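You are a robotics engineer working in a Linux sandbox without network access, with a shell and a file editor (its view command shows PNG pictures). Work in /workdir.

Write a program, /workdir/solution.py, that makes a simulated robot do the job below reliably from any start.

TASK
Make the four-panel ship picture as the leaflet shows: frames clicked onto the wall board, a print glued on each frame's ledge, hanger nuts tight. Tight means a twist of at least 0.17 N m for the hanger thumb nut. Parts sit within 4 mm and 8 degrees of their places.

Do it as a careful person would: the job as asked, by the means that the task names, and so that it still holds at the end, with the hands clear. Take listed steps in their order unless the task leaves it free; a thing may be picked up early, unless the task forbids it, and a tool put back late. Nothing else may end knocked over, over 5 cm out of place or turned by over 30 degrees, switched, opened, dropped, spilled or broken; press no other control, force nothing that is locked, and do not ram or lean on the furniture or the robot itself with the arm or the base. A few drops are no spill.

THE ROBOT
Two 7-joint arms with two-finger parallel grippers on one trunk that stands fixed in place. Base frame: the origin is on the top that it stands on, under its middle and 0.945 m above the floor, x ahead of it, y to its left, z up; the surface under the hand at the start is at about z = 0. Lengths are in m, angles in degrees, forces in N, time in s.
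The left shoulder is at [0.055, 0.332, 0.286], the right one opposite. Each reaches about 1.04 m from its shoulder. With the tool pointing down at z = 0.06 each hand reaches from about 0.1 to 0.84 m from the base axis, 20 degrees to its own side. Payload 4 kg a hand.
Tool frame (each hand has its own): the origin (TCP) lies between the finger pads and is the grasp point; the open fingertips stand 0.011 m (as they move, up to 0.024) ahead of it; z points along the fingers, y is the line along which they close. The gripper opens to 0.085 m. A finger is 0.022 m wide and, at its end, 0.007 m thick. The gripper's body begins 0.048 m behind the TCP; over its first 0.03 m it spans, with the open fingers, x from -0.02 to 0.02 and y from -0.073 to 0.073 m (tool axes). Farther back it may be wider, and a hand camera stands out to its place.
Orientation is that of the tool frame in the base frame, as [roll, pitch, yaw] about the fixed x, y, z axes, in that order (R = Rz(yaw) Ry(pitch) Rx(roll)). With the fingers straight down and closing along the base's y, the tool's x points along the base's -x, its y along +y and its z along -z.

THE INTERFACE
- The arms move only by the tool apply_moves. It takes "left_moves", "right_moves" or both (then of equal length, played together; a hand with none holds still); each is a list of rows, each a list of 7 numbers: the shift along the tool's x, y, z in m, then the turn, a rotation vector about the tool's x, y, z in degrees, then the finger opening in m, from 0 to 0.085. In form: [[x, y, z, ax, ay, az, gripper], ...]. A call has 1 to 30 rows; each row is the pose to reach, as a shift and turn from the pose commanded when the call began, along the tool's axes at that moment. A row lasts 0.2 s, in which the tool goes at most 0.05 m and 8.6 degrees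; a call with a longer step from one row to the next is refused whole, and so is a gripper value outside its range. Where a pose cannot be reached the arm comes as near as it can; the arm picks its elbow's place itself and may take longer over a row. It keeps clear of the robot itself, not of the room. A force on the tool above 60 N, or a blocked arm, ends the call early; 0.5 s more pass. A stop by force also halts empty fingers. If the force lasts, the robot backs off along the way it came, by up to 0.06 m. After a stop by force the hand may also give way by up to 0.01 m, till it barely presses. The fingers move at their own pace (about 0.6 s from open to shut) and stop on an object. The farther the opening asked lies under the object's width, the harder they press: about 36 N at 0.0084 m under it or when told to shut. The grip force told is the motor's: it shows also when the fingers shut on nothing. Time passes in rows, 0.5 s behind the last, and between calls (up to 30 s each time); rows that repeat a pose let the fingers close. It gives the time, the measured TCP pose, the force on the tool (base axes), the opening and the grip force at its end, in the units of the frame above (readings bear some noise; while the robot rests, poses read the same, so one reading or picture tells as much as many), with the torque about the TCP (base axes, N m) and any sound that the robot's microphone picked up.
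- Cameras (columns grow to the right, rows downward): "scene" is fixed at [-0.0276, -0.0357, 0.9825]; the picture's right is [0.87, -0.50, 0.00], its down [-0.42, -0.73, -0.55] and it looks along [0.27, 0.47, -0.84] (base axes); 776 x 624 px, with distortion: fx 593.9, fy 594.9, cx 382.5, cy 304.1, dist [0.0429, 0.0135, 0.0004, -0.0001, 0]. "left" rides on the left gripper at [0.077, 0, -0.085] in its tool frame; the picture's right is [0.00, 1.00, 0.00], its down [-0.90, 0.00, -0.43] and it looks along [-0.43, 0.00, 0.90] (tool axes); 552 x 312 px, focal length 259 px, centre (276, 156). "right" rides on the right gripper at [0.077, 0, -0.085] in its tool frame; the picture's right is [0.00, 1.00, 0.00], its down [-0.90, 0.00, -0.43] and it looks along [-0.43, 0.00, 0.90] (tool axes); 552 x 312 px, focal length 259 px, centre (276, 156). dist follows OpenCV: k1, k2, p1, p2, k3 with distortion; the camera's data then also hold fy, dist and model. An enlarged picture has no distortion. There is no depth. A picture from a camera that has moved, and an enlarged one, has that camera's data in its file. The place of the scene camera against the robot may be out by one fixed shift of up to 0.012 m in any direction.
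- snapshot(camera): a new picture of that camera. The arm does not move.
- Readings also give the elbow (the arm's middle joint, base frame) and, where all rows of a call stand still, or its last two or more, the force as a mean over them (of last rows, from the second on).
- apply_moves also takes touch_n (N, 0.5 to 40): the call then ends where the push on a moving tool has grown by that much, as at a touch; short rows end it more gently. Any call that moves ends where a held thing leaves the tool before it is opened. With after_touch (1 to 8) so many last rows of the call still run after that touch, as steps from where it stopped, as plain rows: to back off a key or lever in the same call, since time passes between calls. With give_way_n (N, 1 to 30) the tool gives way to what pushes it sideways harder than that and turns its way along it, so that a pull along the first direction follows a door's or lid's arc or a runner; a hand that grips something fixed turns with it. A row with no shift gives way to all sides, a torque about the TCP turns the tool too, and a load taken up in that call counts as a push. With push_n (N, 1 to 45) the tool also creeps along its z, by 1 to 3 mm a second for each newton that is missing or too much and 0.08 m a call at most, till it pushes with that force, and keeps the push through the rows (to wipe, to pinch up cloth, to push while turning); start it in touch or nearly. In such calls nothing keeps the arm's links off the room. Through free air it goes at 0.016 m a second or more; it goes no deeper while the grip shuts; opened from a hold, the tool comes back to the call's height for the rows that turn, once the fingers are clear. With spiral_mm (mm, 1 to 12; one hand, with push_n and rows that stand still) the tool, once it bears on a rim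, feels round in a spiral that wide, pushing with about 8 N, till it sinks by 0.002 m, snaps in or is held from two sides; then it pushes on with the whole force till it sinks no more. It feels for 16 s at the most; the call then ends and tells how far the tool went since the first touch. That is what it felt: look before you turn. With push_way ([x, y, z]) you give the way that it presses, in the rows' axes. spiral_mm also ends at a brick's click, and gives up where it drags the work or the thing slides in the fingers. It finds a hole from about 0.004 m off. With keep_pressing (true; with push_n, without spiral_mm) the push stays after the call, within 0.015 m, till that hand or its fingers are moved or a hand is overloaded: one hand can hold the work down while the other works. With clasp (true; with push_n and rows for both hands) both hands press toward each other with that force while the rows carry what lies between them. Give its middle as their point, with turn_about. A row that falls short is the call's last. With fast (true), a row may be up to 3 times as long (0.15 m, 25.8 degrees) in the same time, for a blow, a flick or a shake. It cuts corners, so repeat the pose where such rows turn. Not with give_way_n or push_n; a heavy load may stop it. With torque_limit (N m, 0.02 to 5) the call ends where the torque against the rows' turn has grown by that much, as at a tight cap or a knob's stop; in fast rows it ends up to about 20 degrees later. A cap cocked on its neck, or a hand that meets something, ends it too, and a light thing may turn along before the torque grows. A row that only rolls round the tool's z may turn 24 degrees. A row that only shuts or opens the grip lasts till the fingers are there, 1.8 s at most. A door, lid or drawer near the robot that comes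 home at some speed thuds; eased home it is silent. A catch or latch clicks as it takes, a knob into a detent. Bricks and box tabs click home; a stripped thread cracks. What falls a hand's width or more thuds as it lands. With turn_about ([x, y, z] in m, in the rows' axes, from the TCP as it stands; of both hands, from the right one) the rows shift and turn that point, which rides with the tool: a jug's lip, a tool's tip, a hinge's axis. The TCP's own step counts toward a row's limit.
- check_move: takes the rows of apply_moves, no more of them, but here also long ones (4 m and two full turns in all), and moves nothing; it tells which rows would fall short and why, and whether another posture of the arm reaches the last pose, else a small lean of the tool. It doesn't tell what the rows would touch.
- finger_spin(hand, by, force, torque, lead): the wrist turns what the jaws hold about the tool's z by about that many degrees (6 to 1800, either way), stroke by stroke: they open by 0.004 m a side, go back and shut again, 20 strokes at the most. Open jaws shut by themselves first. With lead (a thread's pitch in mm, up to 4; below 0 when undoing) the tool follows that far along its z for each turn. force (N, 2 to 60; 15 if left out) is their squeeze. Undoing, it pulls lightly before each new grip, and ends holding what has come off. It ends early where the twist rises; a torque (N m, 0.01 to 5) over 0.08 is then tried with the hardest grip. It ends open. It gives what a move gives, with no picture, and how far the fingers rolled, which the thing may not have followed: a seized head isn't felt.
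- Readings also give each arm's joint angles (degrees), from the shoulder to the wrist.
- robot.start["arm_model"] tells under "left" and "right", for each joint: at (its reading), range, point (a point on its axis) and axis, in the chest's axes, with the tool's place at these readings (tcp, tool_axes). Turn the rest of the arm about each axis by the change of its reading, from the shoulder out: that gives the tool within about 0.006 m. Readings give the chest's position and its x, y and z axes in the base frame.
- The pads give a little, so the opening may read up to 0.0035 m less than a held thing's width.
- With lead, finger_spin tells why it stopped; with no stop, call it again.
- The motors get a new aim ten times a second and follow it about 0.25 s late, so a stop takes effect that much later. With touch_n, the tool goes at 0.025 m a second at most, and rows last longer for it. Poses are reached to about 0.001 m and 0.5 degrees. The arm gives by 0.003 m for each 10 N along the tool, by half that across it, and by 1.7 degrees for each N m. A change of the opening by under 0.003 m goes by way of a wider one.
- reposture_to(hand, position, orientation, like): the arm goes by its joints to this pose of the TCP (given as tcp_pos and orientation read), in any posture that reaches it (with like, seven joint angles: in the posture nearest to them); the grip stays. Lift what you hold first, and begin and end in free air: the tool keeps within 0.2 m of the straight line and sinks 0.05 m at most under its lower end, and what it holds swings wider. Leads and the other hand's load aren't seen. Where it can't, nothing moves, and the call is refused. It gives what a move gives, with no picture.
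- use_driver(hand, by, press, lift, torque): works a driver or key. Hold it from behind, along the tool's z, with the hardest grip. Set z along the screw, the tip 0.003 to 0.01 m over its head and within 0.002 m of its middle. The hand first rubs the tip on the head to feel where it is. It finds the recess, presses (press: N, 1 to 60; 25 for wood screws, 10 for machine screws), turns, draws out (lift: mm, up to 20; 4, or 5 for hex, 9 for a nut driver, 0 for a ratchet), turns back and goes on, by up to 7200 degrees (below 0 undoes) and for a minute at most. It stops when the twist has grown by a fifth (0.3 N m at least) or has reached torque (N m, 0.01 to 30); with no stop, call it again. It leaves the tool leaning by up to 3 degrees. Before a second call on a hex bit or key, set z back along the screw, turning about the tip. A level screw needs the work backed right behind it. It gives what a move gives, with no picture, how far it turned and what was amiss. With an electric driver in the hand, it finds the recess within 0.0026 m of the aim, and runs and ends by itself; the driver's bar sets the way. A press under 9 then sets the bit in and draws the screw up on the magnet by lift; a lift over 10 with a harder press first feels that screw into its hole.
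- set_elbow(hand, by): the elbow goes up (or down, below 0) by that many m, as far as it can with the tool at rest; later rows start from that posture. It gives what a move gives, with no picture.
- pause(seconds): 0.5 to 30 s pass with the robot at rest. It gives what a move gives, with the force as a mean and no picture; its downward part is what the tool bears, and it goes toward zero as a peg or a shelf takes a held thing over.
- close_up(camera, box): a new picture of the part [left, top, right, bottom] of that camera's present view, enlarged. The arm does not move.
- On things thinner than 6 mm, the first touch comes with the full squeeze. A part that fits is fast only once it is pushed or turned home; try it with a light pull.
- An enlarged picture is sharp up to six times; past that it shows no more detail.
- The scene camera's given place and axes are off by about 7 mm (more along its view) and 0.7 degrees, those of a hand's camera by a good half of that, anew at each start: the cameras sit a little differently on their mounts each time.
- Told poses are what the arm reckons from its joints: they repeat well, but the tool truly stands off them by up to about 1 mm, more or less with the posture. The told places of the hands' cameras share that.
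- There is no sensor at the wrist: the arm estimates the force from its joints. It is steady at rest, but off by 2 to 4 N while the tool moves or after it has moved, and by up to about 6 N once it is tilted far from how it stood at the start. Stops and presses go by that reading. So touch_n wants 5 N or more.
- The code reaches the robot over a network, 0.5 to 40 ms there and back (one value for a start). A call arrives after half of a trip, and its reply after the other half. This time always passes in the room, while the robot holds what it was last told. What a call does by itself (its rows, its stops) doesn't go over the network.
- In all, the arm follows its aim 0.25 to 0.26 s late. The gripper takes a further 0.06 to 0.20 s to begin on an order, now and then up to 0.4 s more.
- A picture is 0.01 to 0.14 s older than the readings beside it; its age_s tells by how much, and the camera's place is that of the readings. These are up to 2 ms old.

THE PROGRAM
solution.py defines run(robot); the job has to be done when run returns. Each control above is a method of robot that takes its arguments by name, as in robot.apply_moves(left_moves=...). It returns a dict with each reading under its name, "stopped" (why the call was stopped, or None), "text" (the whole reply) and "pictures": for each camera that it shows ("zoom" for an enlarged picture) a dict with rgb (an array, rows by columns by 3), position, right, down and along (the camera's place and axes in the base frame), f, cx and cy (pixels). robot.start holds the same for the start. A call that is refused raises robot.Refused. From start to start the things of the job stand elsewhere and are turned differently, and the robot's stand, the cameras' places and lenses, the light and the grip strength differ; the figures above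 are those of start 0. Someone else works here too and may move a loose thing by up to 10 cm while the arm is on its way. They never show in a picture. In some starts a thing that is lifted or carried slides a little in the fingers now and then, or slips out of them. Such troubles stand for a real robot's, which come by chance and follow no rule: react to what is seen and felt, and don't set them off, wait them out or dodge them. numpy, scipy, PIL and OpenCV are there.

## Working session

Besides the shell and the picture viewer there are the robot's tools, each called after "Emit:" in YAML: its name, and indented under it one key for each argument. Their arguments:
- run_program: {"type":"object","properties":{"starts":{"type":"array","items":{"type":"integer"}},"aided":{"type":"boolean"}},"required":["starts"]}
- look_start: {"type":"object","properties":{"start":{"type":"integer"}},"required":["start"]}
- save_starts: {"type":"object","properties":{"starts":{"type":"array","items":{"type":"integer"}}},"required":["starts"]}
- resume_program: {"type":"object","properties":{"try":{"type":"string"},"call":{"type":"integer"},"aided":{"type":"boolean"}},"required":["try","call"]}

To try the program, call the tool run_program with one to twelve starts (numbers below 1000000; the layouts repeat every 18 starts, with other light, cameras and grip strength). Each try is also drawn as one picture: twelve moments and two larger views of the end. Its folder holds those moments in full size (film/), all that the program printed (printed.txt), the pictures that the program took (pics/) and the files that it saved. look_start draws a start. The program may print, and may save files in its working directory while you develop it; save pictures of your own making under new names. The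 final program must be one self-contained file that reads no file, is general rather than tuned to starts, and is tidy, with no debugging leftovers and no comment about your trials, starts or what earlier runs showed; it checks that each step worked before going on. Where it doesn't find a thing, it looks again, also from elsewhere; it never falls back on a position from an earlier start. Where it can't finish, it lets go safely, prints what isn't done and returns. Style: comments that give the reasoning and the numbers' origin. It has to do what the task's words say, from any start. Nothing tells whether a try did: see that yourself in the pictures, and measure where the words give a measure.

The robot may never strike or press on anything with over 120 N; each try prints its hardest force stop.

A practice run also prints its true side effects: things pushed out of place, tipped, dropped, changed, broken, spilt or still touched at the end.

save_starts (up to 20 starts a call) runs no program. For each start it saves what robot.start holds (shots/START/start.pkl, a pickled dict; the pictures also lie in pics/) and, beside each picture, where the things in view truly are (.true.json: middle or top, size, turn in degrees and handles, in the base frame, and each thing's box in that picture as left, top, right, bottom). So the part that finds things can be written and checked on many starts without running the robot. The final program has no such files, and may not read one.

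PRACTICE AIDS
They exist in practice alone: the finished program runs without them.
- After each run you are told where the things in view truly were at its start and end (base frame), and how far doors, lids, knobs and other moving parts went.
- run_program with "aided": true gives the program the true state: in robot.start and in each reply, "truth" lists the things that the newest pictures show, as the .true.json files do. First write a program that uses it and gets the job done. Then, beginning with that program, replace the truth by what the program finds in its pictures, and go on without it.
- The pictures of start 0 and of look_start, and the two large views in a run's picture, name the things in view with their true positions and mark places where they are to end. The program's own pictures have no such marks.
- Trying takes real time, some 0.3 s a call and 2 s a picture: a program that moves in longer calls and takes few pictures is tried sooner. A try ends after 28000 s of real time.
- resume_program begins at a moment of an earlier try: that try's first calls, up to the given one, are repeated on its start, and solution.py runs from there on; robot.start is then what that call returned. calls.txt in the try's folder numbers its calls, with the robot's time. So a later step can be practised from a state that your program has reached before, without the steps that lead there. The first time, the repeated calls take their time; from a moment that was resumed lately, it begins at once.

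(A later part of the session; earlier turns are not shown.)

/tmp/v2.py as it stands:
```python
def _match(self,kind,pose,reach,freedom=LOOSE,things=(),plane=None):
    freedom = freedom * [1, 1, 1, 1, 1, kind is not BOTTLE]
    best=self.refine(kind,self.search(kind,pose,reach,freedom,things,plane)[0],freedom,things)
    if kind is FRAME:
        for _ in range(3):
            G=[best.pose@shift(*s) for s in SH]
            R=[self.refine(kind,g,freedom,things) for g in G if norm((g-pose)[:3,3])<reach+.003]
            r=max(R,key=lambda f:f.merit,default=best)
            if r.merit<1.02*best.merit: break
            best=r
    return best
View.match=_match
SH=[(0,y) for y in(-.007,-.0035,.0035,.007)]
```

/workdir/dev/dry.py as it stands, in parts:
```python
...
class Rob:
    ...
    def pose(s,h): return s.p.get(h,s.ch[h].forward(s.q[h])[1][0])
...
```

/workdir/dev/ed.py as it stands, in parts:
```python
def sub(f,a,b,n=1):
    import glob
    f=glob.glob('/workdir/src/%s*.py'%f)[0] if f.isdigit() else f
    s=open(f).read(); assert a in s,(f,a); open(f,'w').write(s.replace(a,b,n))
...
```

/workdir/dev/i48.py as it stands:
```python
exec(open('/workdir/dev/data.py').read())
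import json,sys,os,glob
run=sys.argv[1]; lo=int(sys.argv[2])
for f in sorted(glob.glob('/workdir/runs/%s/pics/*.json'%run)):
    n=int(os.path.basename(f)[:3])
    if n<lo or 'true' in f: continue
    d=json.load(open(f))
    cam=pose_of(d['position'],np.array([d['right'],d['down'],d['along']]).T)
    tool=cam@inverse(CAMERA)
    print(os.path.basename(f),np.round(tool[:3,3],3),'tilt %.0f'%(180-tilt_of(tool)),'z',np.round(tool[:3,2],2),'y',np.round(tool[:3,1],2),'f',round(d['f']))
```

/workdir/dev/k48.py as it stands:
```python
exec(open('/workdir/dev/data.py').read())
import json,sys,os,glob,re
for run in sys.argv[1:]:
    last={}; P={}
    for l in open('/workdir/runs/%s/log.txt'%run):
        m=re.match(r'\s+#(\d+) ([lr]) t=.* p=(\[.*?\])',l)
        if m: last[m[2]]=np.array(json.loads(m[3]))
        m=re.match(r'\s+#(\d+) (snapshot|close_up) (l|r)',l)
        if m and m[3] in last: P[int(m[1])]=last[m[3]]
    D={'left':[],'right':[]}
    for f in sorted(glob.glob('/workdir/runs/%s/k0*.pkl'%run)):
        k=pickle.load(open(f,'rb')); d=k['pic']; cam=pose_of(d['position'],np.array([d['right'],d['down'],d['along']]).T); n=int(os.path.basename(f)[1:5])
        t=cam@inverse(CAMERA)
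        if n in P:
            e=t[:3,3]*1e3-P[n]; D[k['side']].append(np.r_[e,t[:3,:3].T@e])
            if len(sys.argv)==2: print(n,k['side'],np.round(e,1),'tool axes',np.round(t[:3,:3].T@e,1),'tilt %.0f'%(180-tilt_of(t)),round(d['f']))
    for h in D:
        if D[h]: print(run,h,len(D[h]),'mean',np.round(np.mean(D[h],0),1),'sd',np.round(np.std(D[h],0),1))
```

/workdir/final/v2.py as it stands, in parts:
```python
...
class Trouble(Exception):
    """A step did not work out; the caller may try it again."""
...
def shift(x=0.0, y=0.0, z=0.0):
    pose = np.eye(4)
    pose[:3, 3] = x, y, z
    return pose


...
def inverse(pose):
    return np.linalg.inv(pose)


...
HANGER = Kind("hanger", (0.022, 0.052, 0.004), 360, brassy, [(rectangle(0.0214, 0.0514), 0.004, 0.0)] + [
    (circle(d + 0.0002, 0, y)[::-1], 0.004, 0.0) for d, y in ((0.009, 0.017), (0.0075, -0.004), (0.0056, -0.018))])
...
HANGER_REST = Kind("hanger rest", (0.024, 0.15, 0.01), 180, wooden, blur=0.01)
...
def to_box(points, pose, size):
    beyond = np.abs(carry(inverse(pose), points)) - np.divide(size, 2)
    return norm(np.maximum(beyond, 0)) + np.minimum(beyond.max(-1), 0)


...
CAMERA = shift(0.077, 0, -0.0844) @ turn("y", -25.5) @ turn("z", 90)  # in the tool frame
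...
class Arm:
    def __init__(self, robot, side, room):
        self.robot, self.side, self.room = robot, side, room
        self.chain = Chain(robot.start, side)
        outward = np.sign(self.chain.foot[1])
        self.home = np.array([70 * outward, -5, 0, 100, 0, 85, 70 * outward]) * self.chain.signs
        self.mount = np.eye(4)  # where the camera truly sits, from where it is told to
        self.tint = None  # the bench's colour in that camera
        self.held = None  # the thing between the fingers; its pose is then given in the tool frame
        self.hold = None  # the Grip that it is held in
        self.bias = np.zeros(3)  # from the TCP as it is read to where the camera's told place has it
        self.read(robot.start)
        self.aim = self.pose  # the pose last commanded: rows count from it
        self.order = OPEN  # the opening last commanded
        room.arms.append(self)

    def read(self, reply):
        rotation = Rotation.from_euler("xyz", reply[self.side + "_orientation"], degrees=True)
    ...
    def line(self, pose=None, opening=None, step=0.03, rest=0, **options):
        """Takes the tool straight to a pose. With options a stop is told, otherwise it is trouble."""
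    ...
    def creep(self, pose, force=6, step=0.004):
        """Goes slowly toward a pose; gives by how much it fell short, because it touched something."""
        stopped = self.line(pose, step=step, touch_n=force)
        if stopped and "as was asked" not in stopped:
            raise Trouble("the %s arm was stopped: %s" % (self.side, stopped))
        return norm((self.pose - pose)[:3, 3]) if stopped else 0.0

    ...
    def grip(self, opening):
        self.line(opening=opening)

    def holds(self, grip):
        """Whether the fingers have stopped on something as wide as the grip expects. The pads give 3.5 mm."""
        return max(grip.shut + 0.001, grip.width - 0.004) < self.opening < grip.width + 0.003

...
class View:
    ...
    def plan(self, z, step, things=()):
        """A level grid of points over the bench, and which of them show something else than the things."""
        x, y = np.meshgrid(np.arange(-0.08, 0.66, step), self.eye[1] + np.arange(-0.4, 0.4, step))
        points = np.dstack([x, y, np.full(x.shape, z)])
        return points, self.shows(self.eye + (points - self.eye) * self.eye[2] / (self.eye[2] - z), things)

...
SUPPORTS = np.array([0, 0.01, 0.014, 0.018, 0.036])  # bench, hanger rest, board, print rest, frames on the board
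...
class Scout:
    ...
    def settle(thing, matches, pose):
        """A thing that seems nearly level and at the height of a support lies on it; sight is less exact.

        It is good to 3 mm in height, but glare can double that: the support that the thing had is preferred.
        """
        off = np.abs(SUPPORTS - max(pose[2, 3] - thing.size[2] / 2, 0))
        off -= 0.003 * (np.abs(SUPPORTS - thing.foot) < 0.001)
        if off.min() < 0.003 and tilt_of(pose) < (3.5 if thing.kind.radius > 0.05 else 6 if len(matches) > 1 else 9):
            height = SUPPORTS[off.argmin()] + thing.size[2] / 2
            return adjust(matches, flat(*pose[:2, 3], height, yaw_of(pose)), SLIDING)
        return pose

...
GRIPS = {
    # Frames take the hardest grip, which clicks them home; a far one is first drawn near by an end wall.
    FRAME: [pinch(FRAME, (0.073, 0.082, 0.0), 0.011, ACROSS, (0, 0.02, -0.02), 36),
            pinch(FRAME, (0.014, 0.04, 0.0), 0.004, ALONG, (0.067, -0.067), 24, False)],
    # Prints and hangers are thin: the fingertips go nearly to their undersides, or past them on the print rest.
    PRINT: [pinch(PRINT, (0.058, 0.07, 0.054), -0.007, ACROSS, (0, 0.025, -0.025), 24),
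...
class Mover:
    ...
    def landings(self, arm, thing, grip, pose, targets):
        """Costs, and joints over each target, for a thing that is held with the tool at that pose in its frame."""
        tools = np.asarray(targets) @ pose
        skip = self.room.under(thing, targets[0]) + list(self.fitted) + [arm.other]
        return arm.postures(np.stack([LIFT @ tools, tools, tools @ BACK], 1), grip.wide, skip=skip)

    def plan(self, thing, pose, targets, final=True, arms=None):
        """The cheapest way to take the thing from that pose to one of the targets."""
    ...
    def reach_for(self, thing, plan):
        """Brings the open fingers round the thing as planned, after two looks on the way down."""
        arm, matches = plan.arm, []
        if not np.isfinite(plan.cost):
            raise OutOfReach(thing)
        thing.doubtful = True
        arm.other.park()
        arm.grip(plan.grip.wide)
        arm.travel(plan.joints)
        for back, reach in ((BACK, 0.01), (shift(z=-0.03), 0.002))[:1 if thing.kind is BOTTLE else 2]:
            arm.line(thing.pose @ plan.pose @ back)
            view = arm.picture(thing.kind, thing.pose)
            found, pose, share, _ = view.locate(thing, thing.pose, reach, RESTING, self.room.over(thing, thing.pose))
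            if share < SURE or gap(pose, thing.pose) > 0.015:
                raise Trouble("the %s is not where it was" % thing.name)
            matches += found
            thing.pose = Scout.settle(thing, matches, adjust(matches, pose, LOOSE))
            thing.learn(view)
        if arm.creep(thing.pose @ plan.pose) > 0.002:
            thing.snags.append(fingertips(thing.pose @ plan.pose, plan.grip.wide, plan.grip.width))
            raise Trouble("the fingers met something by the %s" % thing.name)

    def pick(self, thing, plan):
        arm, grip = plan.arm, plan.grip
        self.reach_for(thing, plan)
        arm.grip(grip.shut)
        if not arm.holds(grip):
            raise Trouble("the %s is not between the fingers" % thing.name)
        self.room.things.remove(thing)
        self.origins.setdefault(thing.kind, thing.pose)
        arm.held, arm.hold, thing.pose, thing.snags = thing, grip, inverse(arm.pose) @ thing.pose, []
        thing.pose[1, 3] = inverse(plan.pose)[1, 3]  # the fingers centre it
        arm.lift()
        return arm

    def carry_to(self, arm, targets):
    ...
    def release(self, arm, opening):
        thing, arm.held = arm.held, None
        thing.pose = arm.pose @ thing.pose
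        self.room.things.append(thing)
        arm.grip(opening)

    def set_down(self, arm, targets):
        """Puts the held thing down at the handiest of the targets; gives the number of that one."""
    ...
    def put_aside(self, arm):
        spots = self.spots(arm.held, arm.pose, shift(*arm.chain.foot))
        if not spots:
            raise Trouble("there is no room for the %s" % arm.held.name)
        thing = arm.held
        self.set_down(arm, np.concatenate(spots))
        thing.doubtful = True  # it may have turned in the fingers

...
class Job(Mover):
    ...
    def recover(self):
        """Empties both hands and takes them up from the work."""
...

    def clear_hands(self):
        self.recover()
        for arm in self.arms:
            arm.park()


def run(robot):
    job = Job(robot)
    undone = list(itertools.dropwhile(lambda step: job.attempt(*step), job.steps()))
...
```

```bash
cd /workdir && grep -n "    ~" runs/049_start228/log.txt | head -20 | cut -c1-200; sed -n '1,/def settle/p' src/50_scout.py
```

```text
39:    ~board: d=[0.5, 0.0, -8.0] yaw 0.4 tilt 0/0
40:    ~bow print: d=[1.1, 0.5, -0.5] yaw 0.6 tilt 0/0
41:    ~wave print: d=[0.7, 0.4, -0.5] yaw 0.4 tilt 0/0
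42:    ~stern print: d=[0.3, 1.1, -0.5] yaw 0.7 tilt 0/0
43:    ~rock print: d=[0.6, 1.3, -0.5] yaw 1.0 tilt 0/0
44:    ~frame: d=[0.2, -0.2, 0.0] yaw 0.6 tilt 0/0
45:    ~frame: d=[-1.8, -0.6, 0.0] yaw 0.3 tilt 0/0
46:    ~frame: d=[0.1, 0.1, 0.0] yaw 0.4 tilt 0/0
47:    ~frame: d=[0.8, -2.4, 0.0] yaw 0.5 tilt 0/0
48:    ~glue bottle: d=[0.3, 1.2, -0.5] yaw 0.0 tilt 0/0
49:    ~hanger: d=[1.7, 5.5, -10.0] yaw 0.5 tilt 0/0
50:    ~hanger: d=[-0.8, 1.1, 0.0] yaw 0.1 tilt 0/0
51:    ~nut: d=[0.2, 0.5, 0.0] yaw -5.3 tilt 0/0
52:    ~nut: d=[2.8, -1.3, 0.0] yaw 4.2 tilt 0/0
53:    ~hanger rest: d=[-2.5, -4.8, 0.0] yaw -88.9 tilt 0/0
69:    ~<genexpr> board n=397 share=0.60/0.49 d=[3.7, -0.9, 0.0] r=[0.0, 0.0, -0.2] | vs truth [-0.1, -3.7, -8.0] yaw 0.2 tilt 0/0
70:    ~<genexpr> board n=397 share=0.65/0.53 d=[3.6, -1.5, 0.0] r=[0.0, 0.0, 0.1] | vs truth [-0.6, -3.7, -8.0] yaw 0.6 tilt 0/0
71:    ~seek board [0.213, -0.089, 0.007]
76:    ~inspect board from [213, -89, 7] True | vs truth [-0.6, -2.3, -8.0] yaw 0.5 tilt 0/0
77:    ~seek hanger [0.338, 0.14, 0.002]


# ---------------------------------------------------------------- finding things

SIGHT = shift(0.077, 0, -0.085) @ turn("y", -15.5)  # a line of sight that passes well over the fingertips
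SUPPORTS = np.array([0, 0.01, 0.014, 0.018, 0.036])  # bench, hanger rest, board, print rest, frames on the board
SURE = 0.55  # share of its edges by which a thing counts as seen; wrong fits stay under a half
HINTED = 0.35  # the share that a level fit has of a thing that leans a little
CLEAR = 0.7  # the same for the board, whose long edges also fit when it is shifted
# A thing that has fallen may lean on another, and a nut may stand on edge. A fit makes up for 8 degrees or so.
TILTS = {FRAME: (10, 22), PRINT: (10, 22), HANGER: (18, 36), NUT: (20, 40, 65, 90),
         PRINT_BACK: (10, 22), BOTTLE: (15, 30)}
CAP = 0.031  # from the bottle's middle to that of its cap
PRINTS = ["rock print", "bow print", "stern print", "wave print"]  # the leaflet's row, studs on top


class Scout:
    """Keeps the room's picture of the bench true, by the hand cameras."""

    def __init__(self, room):
        self.room = room
        self.middle = 0.0  # of the job, along the bench
        self.sheet = []  # the leaflet, once it is seen: it hides things and shows pictures of others
        self.extent = []  # where the job's things were first seen
        self.lost = []  # things that were looked for in vain
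        self.misses = 0  # how often that was: the next search looks from other places
        self.tints = {arm: [] for arm in room.arms}

    def look(self, point, distance, arms=None, bearings=None, lean=0, shun=()):
        """Takes a camera to see the point from about that far, but not from the places to shun.

        Gives its arm and bearing.
        """
        bearings = range(0, 360, 30) if bearings is None else bearings
        choices = list(itertools.product((distance, 0.7 * distance + 0.11), bearings, range(-30, 31, 15)))
        sights = np.array([shift(*point) @ turn("z", b) @ turn("y", t) @ shift(z=d) for d, b, t in choices])
        line = point + np.linspace(0.3, 1, 8)[:, None, None] * (sights[:, :3, 3] - point)
        tall = [t for t in self.room.things if gap(t.pose, shift(*point)) < 0.02]
        hidden = (self.room.distance(line, tall) < 0.005).any(0) & (self.room.leaflet is not None)
        extra = [5 * (d != distance) + 0.4 * abs(t - lean) for d, _, t in choices] + 30 * hidden
        for place in shun:
            extra += 25 * (np.cos(np.radians(22)) * norm(sights[:, :3, 3] - point) * norm(place - point)
                           < (sights[:, :3, 3] - point) @ (place - point)) * (norm(place - point) < 1.5 * distance)
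        options = []
        for arm in arms or [arm for arm in self.room.arms if arm.held is None]:
            cost, joints = arm.postures((sights @ DOWN @ inverse(SIGHT))[:, None], arm.opening, skip=[arm.other])
            cost += extra + arm.other.cost_of_parking
            options.append((cost.min(), arm, joints[cost.argmin()], choices[cost.argmin()][1]))
        cost, arm, joints, bearing = min(options, key=lambda option: option[0])
        if not np.isfinite(cost):
            raise Trouble("no camera gets a view of (%.2f, %.2f)" % (point[0], point[1]))
        arm.other.park()
        arm.travel(joints)
        return arm, bearing

    def overview(self, x, y, arms=None, bearings=(90, 270)):
        """A wide view in a list, or none if the place is out of reach. Its long side runs across the bench."""
        try:
            arm, _ = self.look(np.array([x, y, 0]), 0.5, arms, bearings)
        except Trouble:
            return []
        view = arm.picture()
        self.tints[arm].append(view.bench_colour())
        arm.tint = np.median(self.tints[arm], 0)
        return [view]

    def sweep(self, x, offsets):
        return [view for offset in offsets for view in self.overview(x, self.middle + offset)]

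    def find(self, kind, views, masks, count):
        """The things of a kind that the views show most clearly, none of them in or behind the masks."""
        seen, found = [], []
        for view in views:
            for contrast, pose in view.candidates(kind, masks + self.sheet)[:count + 2]:
                _, pose, share, _ = view.locate(Thing(kind, pose), pose, 0.004, SLIDING)
                if contrast * share > 0.3:
                    seen.append((contrast * share, view, pose))
        for _, view, pose in sorted(seen, key=lambda s: -s[0]):
            same = [t for t in found if to_box(pose[:3, 3], t.pose, 1.6 * t.size) <= 0]
            if not same:
                found.append(Thing(kind, pose))
                found[-1].identify(view)
            elif gap(same[0].pose, pose) < 0.01:
                same[0].identify(view)
        return found[:count]

    def find_leaflet(self, views, board):
        """The leaflet stands behind the board. Its foot gives the distance, its sides the rest."""
        strips = [(contrast, pose) for view in views for contrast, pose in view.candidates(LEAFLET_FOOT, [board])
                  if 0.05 < pose[0, 3] - board.pose[0, 3] < 0.3 and abs(pose[1, 3] - board.pose[1, 3]) < 0.15
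                  and abs(wrap(yaw_of(pose), 180)) < 15]
        if not strips:
            return
        pose = max(strips, key=lambda strip: strip[0])[1]
        foot = flat(*pose[:3, 3] * [1, 1, 0], wrap(yaw_of(pose), 180))
        foot = foot @ shift(-0.015, carry(inverse(foot), board.pose[:3, 3])[1])
        # Few views show both sides, so all are added up: in 3 mm steps along the sheet, how much of an edge runs up it.
        along, up = np.meshgrid(np.arange(-110, 111) * 0.003, np.linspace(-0.14, 0.14, 29))
        points = carry(foot @ LEAN, np.dstack([up, along, 0 * up]))
        shown = np.array([view.shows(points) for view in views])
        bright = np.log([view.colours(points)[2] for view in views])
        # The sheet is whiter than what shows beside it.
        rise = (np.tanh(np.gradient(bright, axis=2) / 0.05) * shown).sum((0, 1)) / (shown.sum((0, 1)) + 10)
        rise = ndimage.gaussian_filter1d(rise, 1)
        foot = foot @ shift(0, along[0, 70 + (rise[:-140] - rise[140:]).argmax()])
        self.room.leaflet, self.sheet = foot, [Thing(LEAFLET, foot @ LEAN)]

    def take_stock(self, views):
        """Lists all things anew, the large ones first: the smaller are not looked for in these."""
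        things = self.find(BOARD, views, [], 1)
        if not things:
            raise Trouble("the wall board is not to be seen")
        self.find_leaflet(views, things[0])
        for kind, count in ((PRINT, 4), (FRAME, 4), (BOTTLE, 1), (HANGER, 2), (NUT, 2)):
            things += self.find(kind, views, things, count)
        things += [Thing(PRINT_REST, t.pose @ shift(z=-0.0165)) for t in things if t.kind is PRINT]
        things += self.find(HANGER_REST, views, [t for t in things if t.kind is not HANGER], 1)
        self.room.things = things

    def calibrate(self, arm):
        """Finds how the camera truly sits, from views of the large things from near and far, all round."""
        large = [t for t in self.room.things if t.kind in (BOARD, PRINT, FRAME)]
        target = min(large, key=lambda t: norm(t.pose[:3, 3] - arm.chain.foot) - 0.25 * (t.kind is BOARD))
        views, used = self.overview(*target.pose[:2, 3], [arm], None), []
        for distance, lean in ((0.3, -15), (0.2, 0), (0.26, 15), (0.2, -15)):
            fresh = [b for b in range(0, 360, 30) if all(abs(wrap(b - u)) > 50 for u in used)]
            try:
                used.append(self.look(target.pose[:3, 3], distance, [arm], fresh, lean)[1])
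                views.append(arm.picture())
            except Trouble:
                continue
        self.fit_mount(arm, views, large)
        return views[:1]

    @staticmethod
    def fit_mount(arm, views, large):
        """Unknown are the mount, off by some 5 mm and half a degree, and the things, which lie level."""
        for reach in (0.016, 0.006, 0.003):
            groups = []
            for thing in large:
                enough = 150 if thing.kind is not PRINT else 70  # points: half of its edges
                shown = [v for v in views if len(v.edges(thing.kind, thing.pose, ())[0]) > enough]
                fits = [v.match(thing.kind, thing.pose, reach) for v in shown]
                matches = [fit.matches[0] for fit in fits
                           if fit.share > 0.65 and gap(fit.pose, thing.pose) < 1.5 * reach]
                if len(matches) > 2:
                    groups.append((thing, matches))
            if not groups:
                raise Trouble("the %s camera could not be calibrated" % arm.side)
            spread = np.array([[0.005] * 3 + [0.28] * 3] + [[0.01, 0.01, 0.0007, 0.1, 0.1, 5]] * len(groups))

            def errors(steps):
                mount, *moves = (nudge(step) for step in steps.reshape(-1, 6) * spread)
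                return np.concatenate([steps] + [match.errors(thing.pose @ move, mount)
                                                 for (thing, matches), move in zip(groups, moves) for match in matches])

            steps = least_squares(errors, np.zeros(spread.size), loss="soft_l1", ftol=1e-4).x.reshape(-1, 6) * spread
            arm.mount = nudge(steps[0])
            for (thing, _), step in zip(groups, steps[1:]):
                thing.pose = thing.pose @ nudge(step * (SLIDING > 0))

    def survey(self, scene):
        """Looks the bench over. The scene camera is aimed at the job, which tells where to begin."""
        self.middle = (scene["position"] - scene["along"] * scene["position"][2] / scene["along"][2])[1]
        views = []
        for offset in (0, -0.3, 0.3):
            views += self.overview(0.27, self.middle + offset)
            boards = self.find(BOARD, views, [], 1)
            if boards:
                self.middle = boards[0].pose[1, 3]
                break
        # The arms go no lower till the bottle is known: it alone stands high enough to be knocked.
        for x, offsets in ((0.27, (0.22, 0.44, -0.22, -0.44)), (0.38, (-0.33, 0, 0.33)), (0.16, (0.33, 0, -0.33))):
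            views += self.sweep(x, offsets)
            self.take_stock(views)
            if any(thing.kind is BOTTLE for thing in self.room.things):
                break
        for arm in sorted(self.room.arms, key=lambda arm: -np.abs(arm.joints - arm.home).max()):
            views += self.calibrate(arm)
        self.take_stock(views)
        self.extent = [thing.pose for thing in self.room.things]

    @staticmethod
    def settle(thing, matches, pose):
```

```bash
cd /workdir && OMP_NUM_THREADS=1 python3 dev/k48.py $(ls runs | grep -E '^0[1-4]' | while read r; do [ -f runs/$r/log.txt ] && ls runs/$r/k0004_v.pkl >/dev/null 2>&1 && echo $r; done) 2>&1 | sed 's/[][]/ /g' | awk '{ if ($10>0.8 || $10<-0.4) print; n++ } END {print n}'; grep -n "CAMERA" src/*.py
```

```text
040_start182 right 14 mean   1.2 -0.3 -1.4 -1.2  0.3  1.   sd  0.3 0.3 0.2 0.6 0.6 0.4 
041_start182 right 11 mean   1.2 -0.1 -1.4 -0.9  0.6  1.2  sd  0.2 0.3 0.3 0.6 0.8 0.4 
049_start229 left 40 mean  -0.   0.2 -3.4 -1.8 -0.2  3.2  sd  0.9 1.1 0.4 0.4 0.3 0.2 
166
src/30_arm.py:11:CAMERA = shift(0.077, 0, -0.0844) @ turn("y", -25.5) @ turn("z", 90)  # in the tool frame
src/30_arm.py:245:            seen = carry(inverse(self.pose @ CAMERA @ self.mount) @ pose, corners)
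src/40_vision.py:75:        self.arm, self.tool = arm, self.told @ inverse(CAMERA)
```

```bash
cd /workdir && cat dev/ed.py && cat > dev/e49.py <<'E'
exec(open('/workdir/dev/ed.py').read())
sub('30','''        self.read(robot.start)
        self.aim = self.pose''','''        self.read(robot.start)
        # The camera's place may be told some mm along its view from the usual one; under 1 mm is the reading's noise.
        picture = robot.start["pictures"][side]
        ahead = (picture["position"][2] - (self.pose @ CAMERA)[2, 3]) / picture["along"][2]
        self.camera = CAMERA @ shift(z=ahead * (abs(ahead) > 0.001))
        self.aim = self.pose''')
sub('30','self.pose @ CAMERA @ self.mount','self.pose @ self.camera @ self.mount')
sub('40','self.told @ inverse(CAMERA)','self.told @ inverse(arm.camera)')
sub('50','''    @staticmethod
    def settle(thing, matches, pose):''','''    def settle(self, thing, matches, pose):''')
sub('50','''        It is good to 3 mm in height, but glare can double that: the support that the thing had is preferred.
        """
''','''        It is good to 3 mm in height, but glare can double that. So the hanger rest is preferred where that is
        under the thing, and otherwise the support that the thing had.
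        """
        rests = [t.top for t in self.room.things
                 if t.kind is HANGER_REST and to_box(pose[:3, 3], t.pose, t.size * [1, 1, 10]) <= 0]
''')
sub('50','np.abs(SUPPORTS - thing.foot) < 0.001)\n        if off','np.abs(SUPPORTS - max(rests, default=thing.foot)) < 0.001)\n        if off')
sub('60','Scout.settle(thing','self.scout.settle(thing')
sub('60','''        arm.grip(grip.shut)
        if not arm.holds(grip):
''','''        arm.grip(grip.shut)
        for _ in range(2):
            # Fingers that stand too low stop on the hanger's rest, which is 2 mm wider than the hanger.
            if thing.kind is HANGER and abs(arm.opening - HANGER_REST.size[0]) < 0.001:
                arm.grip(grip.wide)
                thing.pose = shift(z=0.002) @ thing.pose
                arm.line(thing.pose @ plan.pose)
                arm.grip(grip.shut)
        if not arm.holds(grip):
''')
sub('60','''        spots = self.spots(arm.held, arm.pose, shift(*arm.chain.foot))
        if not spots:
            raise Trouble("there is no room for the %s" % arm.held.name)
        thing = arm.held
        self.set_down(arm, np.concatenate(spots))
''','''        thing, spots = arm.held, self.spots(arm.held, arm.pose, shift(*arm.chain.foot))
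        if not spots:
            raise Trouble("there is no room for the %s" % thing.name)
        spots = np.concatenate(spots)
        if not np.isfinite(self.landings(arm, thing, arm.hold, inverse(thing.pose), spots)[0].min()):
            upright = GRIPS[thing.kind][0]  # it cannot be laid flat as it sits, and is lowered till it touches
            thing.pose = inverse(upright.poses[upright.costs.argmin()])
        self.set_down(arm, spots)
''')
sub('70','''    def clear_hands(self):
        self.recover()
''','''    def clear_hands(self):
        """What a hand has found no place for by now goes straight down till it touches, and is let go there."""
        for arm in self.arms:
            if arm.held is not None:
                arm.creep(shift(z=0.02 - arm.pose[2, 3]) @ arm.aim)
                self.release(arm, arm.hold.wide)
        self.recover()
''')
E
python3 dev/e49.py && cat src/[0-9]*.py > /tmp/v3.py && diff final/v2.py /tmp/v3.py; grep -n "settle" src/*.py dev/dbg*.py dev/dry.py; grep -n "class FA" -A8 dev/data.py; cat dev/rq.py | head -50
```

```text
def sub(f,a,b,n=1):
    import glob
    f=glob.glob('/workdir/src/%s*.py'%f)[0] if f.isdigit() else f
    s=open(f).read(); assert a in s,(f,a); open(f,'w').write(s.replace(a,b,n))
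def cut(f,a,z,b):
    "replace from a up to (not including) z"
    import glob
    f=glob.glob('/workdir/src/%s*.py'%f)[0] if f.isdigit() else f
    s=open(f).read(); i=s.index(a); j=s.index(z,i+len(a)) if z else len(s); open(f,'w').write(s[:i]+b+s[j:])
503a504,507
>         # The camera's place may be told some mm along its view from the usual one; under 1 mm is the reading's noise.
>         picture = robot.start["pictures"][side]
>         ahead = (picture["position"][2] - (self.pose @ CAMERA)[2, 3]) / picture["along"][2]
>         self.camera = CAMERA @ shift(z=ahead * (abs(ahead) > 0.001))
722c726
<             seen = carry(inverse(self.pose @ CAMERA @ self.mount) @ pose, corners)
---
>             seen = carry(inverse(self.pose @ self.camera @ self.mount) @ pose, corners)
808c812
<         self.arm, self.tool = arm, self.told @ inverse(CAMERA)
---
>         self.arm, self.tool = arm, self.told @ inverse(arm.camera)
1223,1224c1227
<     @staticmethod
<     def settle(thing, matches, pose):
---
>     def settle(self, thing, matches, pose):
1227c1230,1231
<         It is good to 3 mm in height, but glare can double that: the support that the thing had is preferred.
---
>         It is good to 3 mm in height, but glare can double that. So the hanger rest is preferred where that is
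>         under the thing, and otherwise the support that the thing had.
1228a1233,1234
>         rests = [t.top for t in self.room.things
>                  if t.kind is HANGER_REST and to_box(pose[:3, 3], t.pose, t.size * [1, 1, 10]) <= 0]
1230c1236
<         off -= 0.003 * (np.abs(SUPPORTS - thing.foot) < 0.001)
---
>         off -= 0.003 * (np.abs(SUPPORTS - max(rests, default=thing.foot)) < 0.001)
1525c1531
<             thing.pose = Scout.settle(thing, matches, adjust(matches, pose, LOOSE))
---
>             thing.pose = self.scout.settle(thing, matches, adjust(matches, pose, LOOSE))
1534a1541,1547
>         for _ in range(2):
>             # Fingers that stand too low stop on the hanger's rest, which is 2 mm wider than the hanger.
>             if thing.kind is HANGER and abs(arm.opening - HANGER_REST.size[0]) < 0.001:
>                 arm.grip(grip.wide)
>                 thing.pose = shift(z=0.002) @ thing.pose
>                 arm.line(thing.pose @ plan.pose)
>                 arm.grip(grip.shut)
1568c1581
<         spots = self.spots(arm.held, arm.pose, shift(*arm.chain.foot))
---
>         thing, spots = arm.held, self.spots(arm.held, arm.pose, shift(*arm.chain.foot))
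1570,1572c1583,1588
<             raise Trouble("there is no room for the %s" % arm.held.name)
<         thing = arm.held
<         self.set_down(arm, np.concatenate(spots))
---
>             raise Trouble("there is no room for the %s" % thing.name)
>         spots = np.concatenate(spots)
>         if not np.isfinite(self.landings(arm, thing, arm.hold, inverse(thing.pose), spots)[0].min()):
>             upright = GRIPS[thing.kind][0]  # it cannot be laid flat as it sits, and is lowered till it touches
>             thing.pose = inverse(upright.poses[upright.costs.argmin()])
>         self.set_down(arm, spots)
2188a2205,2209
>         """What a hand has found no place for by now goes straight down till it touches, and is let go there."""
>         for arm in self.arms:
>             if arm.held is not None:
>                 arm.creep(shift(z=0.02 - arm.pose[2, 3]) @ arm.aim)
>                 self.release(arm, arm.hold.wide)
src/50_scout.py:183:    def settle(self, thing, matches, pose):
src/50_scout.py:254:        thing.pose, thing.doubtful = self.settle(thing, fit.matches, fit.pose), False
src/60_move.py:175:            thing.pose = self.scout.settle(thing, matches, adjust(matches, pose, LOOSE))
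12:class FA:
13-    def __init__(s,room): s.room=room; s.mount=np.eye(4); s.tint=np.ones(3); s.held=None
14-def views(run,tag='*',arms=None):
15-    room=Room(); arms=arms or {h:FA(room) for h in('left','right')}; out=[]
16-    for k in ks(run,tag):
17-        a=arms[k['side']]; a.pose=k['tool']; a.opening=k['opening']; v=View(k['pic'],a); v.k=k; out.append(v)
18-    return out
19-KIND={'wall board':BOARD,'small box frame':FRAME,'brass wall hanger':HANGER,'hanger thumb nut':NUT,'small glue bottle':BOTTLE,'hanger rest':HANGER_REST,**{n+' print':PRINT for n in('bow','rock','wave','stern')}}
20-def things(run):
exec(open('/workdir/dev/rp.py').read().split("if __name__")[0])
def arms_of(run):
    m,th=pickle.load(open('/workdir/v/%s.pkl'%run,'rb')); A={}
    for h in m: A[h]=FA(None); A[h].mount,A[h].tint=m[h]
    return A,dict(th)
ims=[]
for run,h,name,x,ns in(('046_start220','right','wave print',SLOTS[3],(522,527,529,537)),('046_start223','left','rock print',SLOTS[0],(286,291,293,301))):
    A,th=arms_of(run); a=A[h]; v=mk(run,ns[0],a,.07)
    guess=th['board']@on_board(x,SLOT_Y,.025); F=Thing(MOUNTED_FRAME,guess)
    f=v.locate(F,guess,.012,SLIDING); f=v.locate(F,flat(*f.pose[:2,3],.025,yaw_of(f.pose)),.008,RESTING); print(run,'frame',np.round(f.pose[:3,3]*1e3,1),yaw_of(f.pose),tilt_of(f.pose),f.share,f.merit,'tool',np.round(v.tool[:3,3]*1e3,1))
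    g=v.locate(F,flat(*f.pose[:2,3],.025,yaw_of(f.pose)),.003,SLIDING); print('   sliding',np.round(g.pose[:3,3]*1e3,1),g.share)
    ims.append(draw(v,MOUNTED_FRAME,f.pose,sc=1.4))
    P=Thing(PRINT,th[name]); ms=[]
    for n,r in zip(ns[1:3],(.01,.002)):
        v=mk(run,n,a,.07); m,pose,share,_=v.locate(P,P.pose,r,RESTING); ms+=m; P.pose=Scout.settle(P,ms,adjust(ms,pose,LOOSE)); P.learn(v); print('  print',np.round(P.pose[:3,3]*1e3,1),yaw_of(P.pose),share,np.round(v.tool[:3,3]*1e3,1))
    ims.append(draw(v,PRINT,P.pose,sc=1.4))
    held=inverse(v.tool@shift(z=.03))@P.pose; v=mk(run,ns[3],a,.058)
    fit=v.locate(P,v.tool@held,.003,plane=held[[0,2,1],:3]); d=inverse(v.tool@held)@fit.pose; print('  load',np.round(fit.pose[:3,3]*1e3,1),np.round(d[:3,3]*1e3,1),np.round(rotvec_of(d),1),'tool',np.round(v.tool[:3,3]*1e3,1))
    p2=adjust(fit.matches,v.tool@held@shift(*d[:2,3]),SLIDING); print('  load sliding',np.round(p2[:3,3]*1e3,1),yaw_of(p2))
    ims.append(draw(v,PRINT,p2,sc=1.4))
show(ims,cols=2)
```

```bash
cd /workdir && OMP_NUM_THREADS=1 python3 dev/i48.py 048_start228 100 | awk '{print}' | cut -c1-110 | sed -n 1,80p
```

```text
101_zoom.json [0.431 0.216 0.057] tilt 1 z [ 0. -0. -1.] y [ 0.14 -0.99  0.  ] f 295
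108_right.json [ 0.19  -0.045  0.1  ] tilt nan z [-0. -0. -1.] y [ 0.1 -1.   0. ] f 259
117_zoom.json [ 0.168 -0.115  0.265] tilt 16 z [ 0.23  0.14 -0.96] y [ 0.5  -0.86 -0.  ] f 340
120_right.json [ 0.219 -0.134  0.1  ] tilt 1 z [ 0. -0. -1.] y [ 0.1  -1.    0.01] f 259
126_zoom.json [0.227 0.362 0.106] tilt 1 z [-0. -0. -1.] y [ 0.18 -0.98  0.  ] f 400
128_zoom.json [0.227 0.365 0.056] tilt nan z [-0. -0. -1.] y [ 0.18 -0.98  0.  ] f 330
135_zoom.json [ 0.219 -0.133  0.1  ] tilt nan z [-0. -0. -1.] y [ 0.1 -1.   0. ] f 342
143_zoom.json [ 0.168 -0.116  0.264] tilt 16 z [ 0.23  0.13 -0.96] y [ 0.5  -0.87  0.  ] f 341
151_zoom.json [ 0.207 -0.224  0.1  ] tilt nan z [ 0. -0. -1.] y [-0.1  1.  -0. ] f 303
157_zoom.json [0.49  0.356 0.105] tilt nan z [ 0.  0. -1.] y [-1.    0.01 -0.  ] f 373
159_zoom.json [0.49  0.355 0.055] tilt 0 z [-0. -0. -1.] y [-1.    0.02  0.  ] f 296
167_left.json [ 0.207 -0.224  0.099] tilt 0 z [-0. -0. -1.] y [-0.1  1.  -0. ] f 259
176_zoom.json [ 0.264 -0.089  0.265] tilt 15 z [-0.26 -0.   -0.96] y [-0.  1. -0.] f 423
178_zoom.json [ 0.264 -0.09   0.305] tilt 15 z [-0.26 -0.   -0.96] y [-0.  1. -0.] f 468
181_zoom.json [ 0.319 -0.089  0.301] tilt 14 z [-0.25 -0.   -0.97] y [ 0. -1.  0.] f 459
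183_zoom.json [ 0.263 -0.375  0.117] tilt 15 z [ 0.13 -0.23 -0.97] y [-0.87 -0.5  -0.  ] f 422
185_zoom.json [ 0.288 -0.325  0.073] tilt 45 z [ 0.   -0.71 -0.7 ] y [-1. -0. -0.] f 668
189_zoom.json [ 0.29  -0.435  0.102] tilt 31 z [-0.   -0.51 -0.86] y [-1. -0.  0.] f 703
195_zoom.json [ 0.29  -0.585  0.096] tilt 30 z [-0.    0.51 -0.86] y [ 1.  0. -0.] f 697
198_zoom.json [ 0.48  -0.461  0.118] tilt 16 z [-0.14  0.23 -0.96] y [ 0.87  0.5  -0.01] f 423
200_zoom.json [ 0.454 -0.559  0.118] tilt 16 z [-0.    0.27 -0.96] y [ 1.  0. -0.] f 685
205_zoom.json [ 0.387 -0.284  0.1  ] tilt 60 z [-0.23  0.83 -0.5 ] y [ 0.97  0.26 -0.  ] f 462
225_left.json [0.18  0.041 0.203] tilt 1 z [-0.  0. -1.] y [-0.09  1.    0.  ] f 259
246_zoom.json [0.225 0.045 0.204] tilt nan z [-0. -0. -1.] y [-0.09  1.   -0.  ] f 528
248_left.json [ 0.188 -0.048  0.202] tilt nan z [-0. -0. -1.] y [-0.09  1.   -0.  ] f 259
269_zoom.json [ 0.233 -0.044  0.203] tilt 0 z [-0. -0. -1.] y [-0.1  1.  -0. ] f 524
291_zoom.json [ 0.413 -0.243  0.16 ] tilt 15 z [-0.23  0.13 -0.96] y [ 0.5   0.87 -0.01] f 515
293_zoom.json [ 0.262 -0.09   0.265] tilt 15 z [-0.27 -0.   -0.96] y [-0.  1. -0.] f 421
298_zoom.json [0.182 0.042 0.103] tilt nan z [-0.01 -0.   -1.  ] y [ 0.1 -1.   0. ] f 345
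304_zoom.json [ 0.453 -0.418  0.11 ] tilt 0 z [ 0. -0. -1.] y [ 0.01 -1.    0.  ] f 415
306_zoom.json [ 0.453 -0.418  0.06 ] tilt 1 z [-0. -0. -1.] y [ 0.01 -1.    0.  ] f 332
313_zoom.json [0.181 0.043 0.103] tilt 1 z [ 0. -0. -1.] y [ 0.09 -1.    0.  ] f 302
320_zoom.json [0.13  0.042 0.131] tilt 15 z [ 0.27 -0.   -0.96] y [ 0. -1.  0.] f 378
340_zoom.json [ 0.167 -0.063  0.264] tilt 16 z [ 0.23 -0.14 -0.96] y [-0.5  -0.87  0.  ] f 321
344_zoom.json [ 0.19  -0.046  0.106] tilt 12 z [-0.21 -0.02 -0.98] y [ 0.1 -1.   0. ] f 355
349_zoom.json [ 0.305 -0.419  0.106] tilt 12 z [-0.21 -0.01 -0.98] y [ 0.02 -1.    0.  ] f 449
351_zoom.json [ 0.297 -0.419  0.061] tilt 12 z [-0.21 -0.01 -0.98] y [ 0.02 -1.    0.  ] f 367
358_zoom.json [ 0.19  -0.046  0.105] tilt 12 z [-0.21 -0.02 -0.98] y [ 0.1 -1.   0. ] f 319
365_zoom.json [ 0.241 -0.045  0.131] tilt 16 z [-0.27 -0.   -0.96] y [-0.  1. -0.] f 378
375_zoom.json [ 0.256 -0.114  0.265] tilt 15 z [-0.23  0.13 -0.96] y [0.5  0.86 0.  ] f 322
377_zoom.json [ 0.242 -0.046  0.131] tilt 16 z [-0.27  0.   -0.96] y [-0.  1.  0.] f 360
399_zoom.json [ 0.257 -0.114  0.264] tilt 15 z [-0.23  0.13 -0.96] y [ 0.5   0.87 -0.  ] f 322
401_zoom.json [ 0.241 -0.045  0.131] tilt 15 z [-0.27 -0.   -0.96] y [-0.  1. -0.] f 360
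423_zoom.json [ 0.257 -0.113  0.265] tilt 15 z [-0.23  0.13 -0.96] y [ 0.5   0.87 -0.  ] f 322
425_zoom.json [ 0.242 -0.045  0.132] tilt 16 z [-0.27 -0.   -0.96] y [ 0.  1. -0.] f 361
437_zoom.json [ 0.264 -0.087  0.265] tilt 15 z [-0.26 -0.   -0.96] y [-0.  1. -0.] f 419
442_zoom.json [ 0.384 -0.286  0.1  ] tilt 60 z [-0.19  0.84 -0.5 ] y [0.98 0.22 0.  ] f 462
460_left.json [ 0.199 -0.134  0.203] tilt 0 z [-0. -0. -1.] y [-0.1  1.  -0. ] f 259
481_zoom.json [ 0.244 -0.13   0.204] tilt nan z [-0. -0. -1.] y [-0.1  1.  -0. ] f 528
483_left.json [ 0.236 -0.221  0.199] tilt 15 z [-0.26 -0.02 -0.97] y [-0.1  1.   0. ] f 259
504_zoom.json [ 0.281 -0.216  0.2  ] tilt 15 z [-0.26 -0.03 -0.97] y [-0.1  1.  -0. ] f 479
525_zoom.json [ 0.416 -0.298  0.121] tilt 46 z [-0.36  0.62 -0.7 ] y [ 0.87  0.5  -0.  ] f 476
528_zoom.json [ 0.264 -0.088  0.264] tilt 16 z [-0.27 -0.   -0.96] y [-0.  1. -0.] f 419
531_zoom.json [ 0.199 -0.134  0.106] tilt 12 z [-0.21 -0.02 -0.98] y [ 0.09 -1.   -0.  ] f 354
536_zoom.json [ 0.47  -0.508  0.11 ] tilt 12 z [-0.21 -0.   -0.98] y [ 0.01 -1.    0.  ] f 449
538_zoom.json [ 0.46  -0.508  0.061] tilt 12 z [-0.21 -0.   -0.98] y [ 0.01 -1.    0.  ] f 367
546_zoom.json [ 0.2   -0.134  0.105] tilt 12 z [-0.21 -0.02 -0.98] y [ 0.1 -1.  -0. ] f 318
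552_zoom.json [ 0.251 -0.133  0.132] tilt 16 z [-0.27  0.   -0.96] y [-0.  1.  0.] f 378
572_zoom.json [ 0.265 -0.087  0.264] tilt 15 z [-0.27  0.   -0.96] y [0. 1. 0.] f 416
576_zoom.json [ 0.233 -0.221  0.105] tilt 12 z [-0.21 -0.02 -0.98] y [-0.09  1.   -0.  ] f 324
582_zoom.json [ 0.332 -0.508  0.11 ] tilt 12 z [-0.21 -0.   -0.98] y [-0.01  1.   -0.  ] f 377
584_zoom.json [ 0.321 -0.509  0.061] tilt 12 z [-0.21 -0.   -0.98] y [-0.01  1.   -0.  ] f 296
590_right.json [ 0.233 -0.221  0.106] tilt 12 z [-0.21 -0.02 -0.98] y [-0.09  1.   -0.  ] f 259
605_zoom.json [ 0.259 -0.223  0.131] tilt 15 z [-0.27 -0.   -0.96] y [ 0.  1. -0.] f 378
628_zoom.json [ 0.257 -0.115  0.265] tilt 15 z [-0.23  0.13 -0.96] y [ 0.5   0.87 -0.  ] f 325
630_zoom.json [0.389 0.141 0.1  ] tilt 15 z [-0.26 -0.   -0.96] y [-0.  1. -0.] f 832
634_zoom.json [0.383 0.216 0.067] tilt 46 z [-0.36 -0.62 -0.7 ] y [-0.87  0.5  -0.  ] f 998
636_zoom.json [0.314 0.327 0.099] tilt 16 z [-0.13 -0.23 -0.96] y [-0.87  0.5  -0.  ] f 851
639_zoom.json [0.292 0.039 0.099] tilt 1 z [ 0. -0. -1.] y [-0.11  0.99 -0.  ] f 1044
643_zoom.json [0.336 0.134 0.111] tilt 1 z [ 0.01  0.01 -1.  ] y [0.03 1.   0.01] f 940
645_zoom.json [0.338 0.135 0.062] tilt 1 z [-0.02 -0.   -1.  ] y [ 0.03  1.   -0.  ] f 769
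650_zoom.json [0.292 0.039 0.098] tilt nan z [-0. -0. -1.] y [-0.11  0.99 -0.  ] f 666
655_zoom.json [0.296 0.04  0.095] tilt 1 z [-0. -0. -1.] y [-0.11  0.99 -0.  ] f 662
662_zoom.json [0.29  0.04  0.096] tilt 10 z [ 0.18  0.02 -0.98] y [-0.11  0.99  0.  ] f 769
669_zoom.json [0.286 0.038 0.097] tilt 21 z [ 0.36  0.04 -0.93] y [-0.11  0.99  0.  ] f 940
676_zoom.json [0.283 0.038 0.097] tilt 31 z [ 0.52  0.05 -0.85] y [-0.11  0.99 -0.  ] f 1289
684_zoom.json [0.269 0.037 0.097] tilt 42 z [ 0.66  0.08 -0.75] y [-0.12  0.99  0.01] f 1444/workdir/src/10_head.py:75: RuntimeWarning: invalid value encountered in arccos
  return np.degrees(np.arccos(min(pose[2, 2], 1.0)))
```

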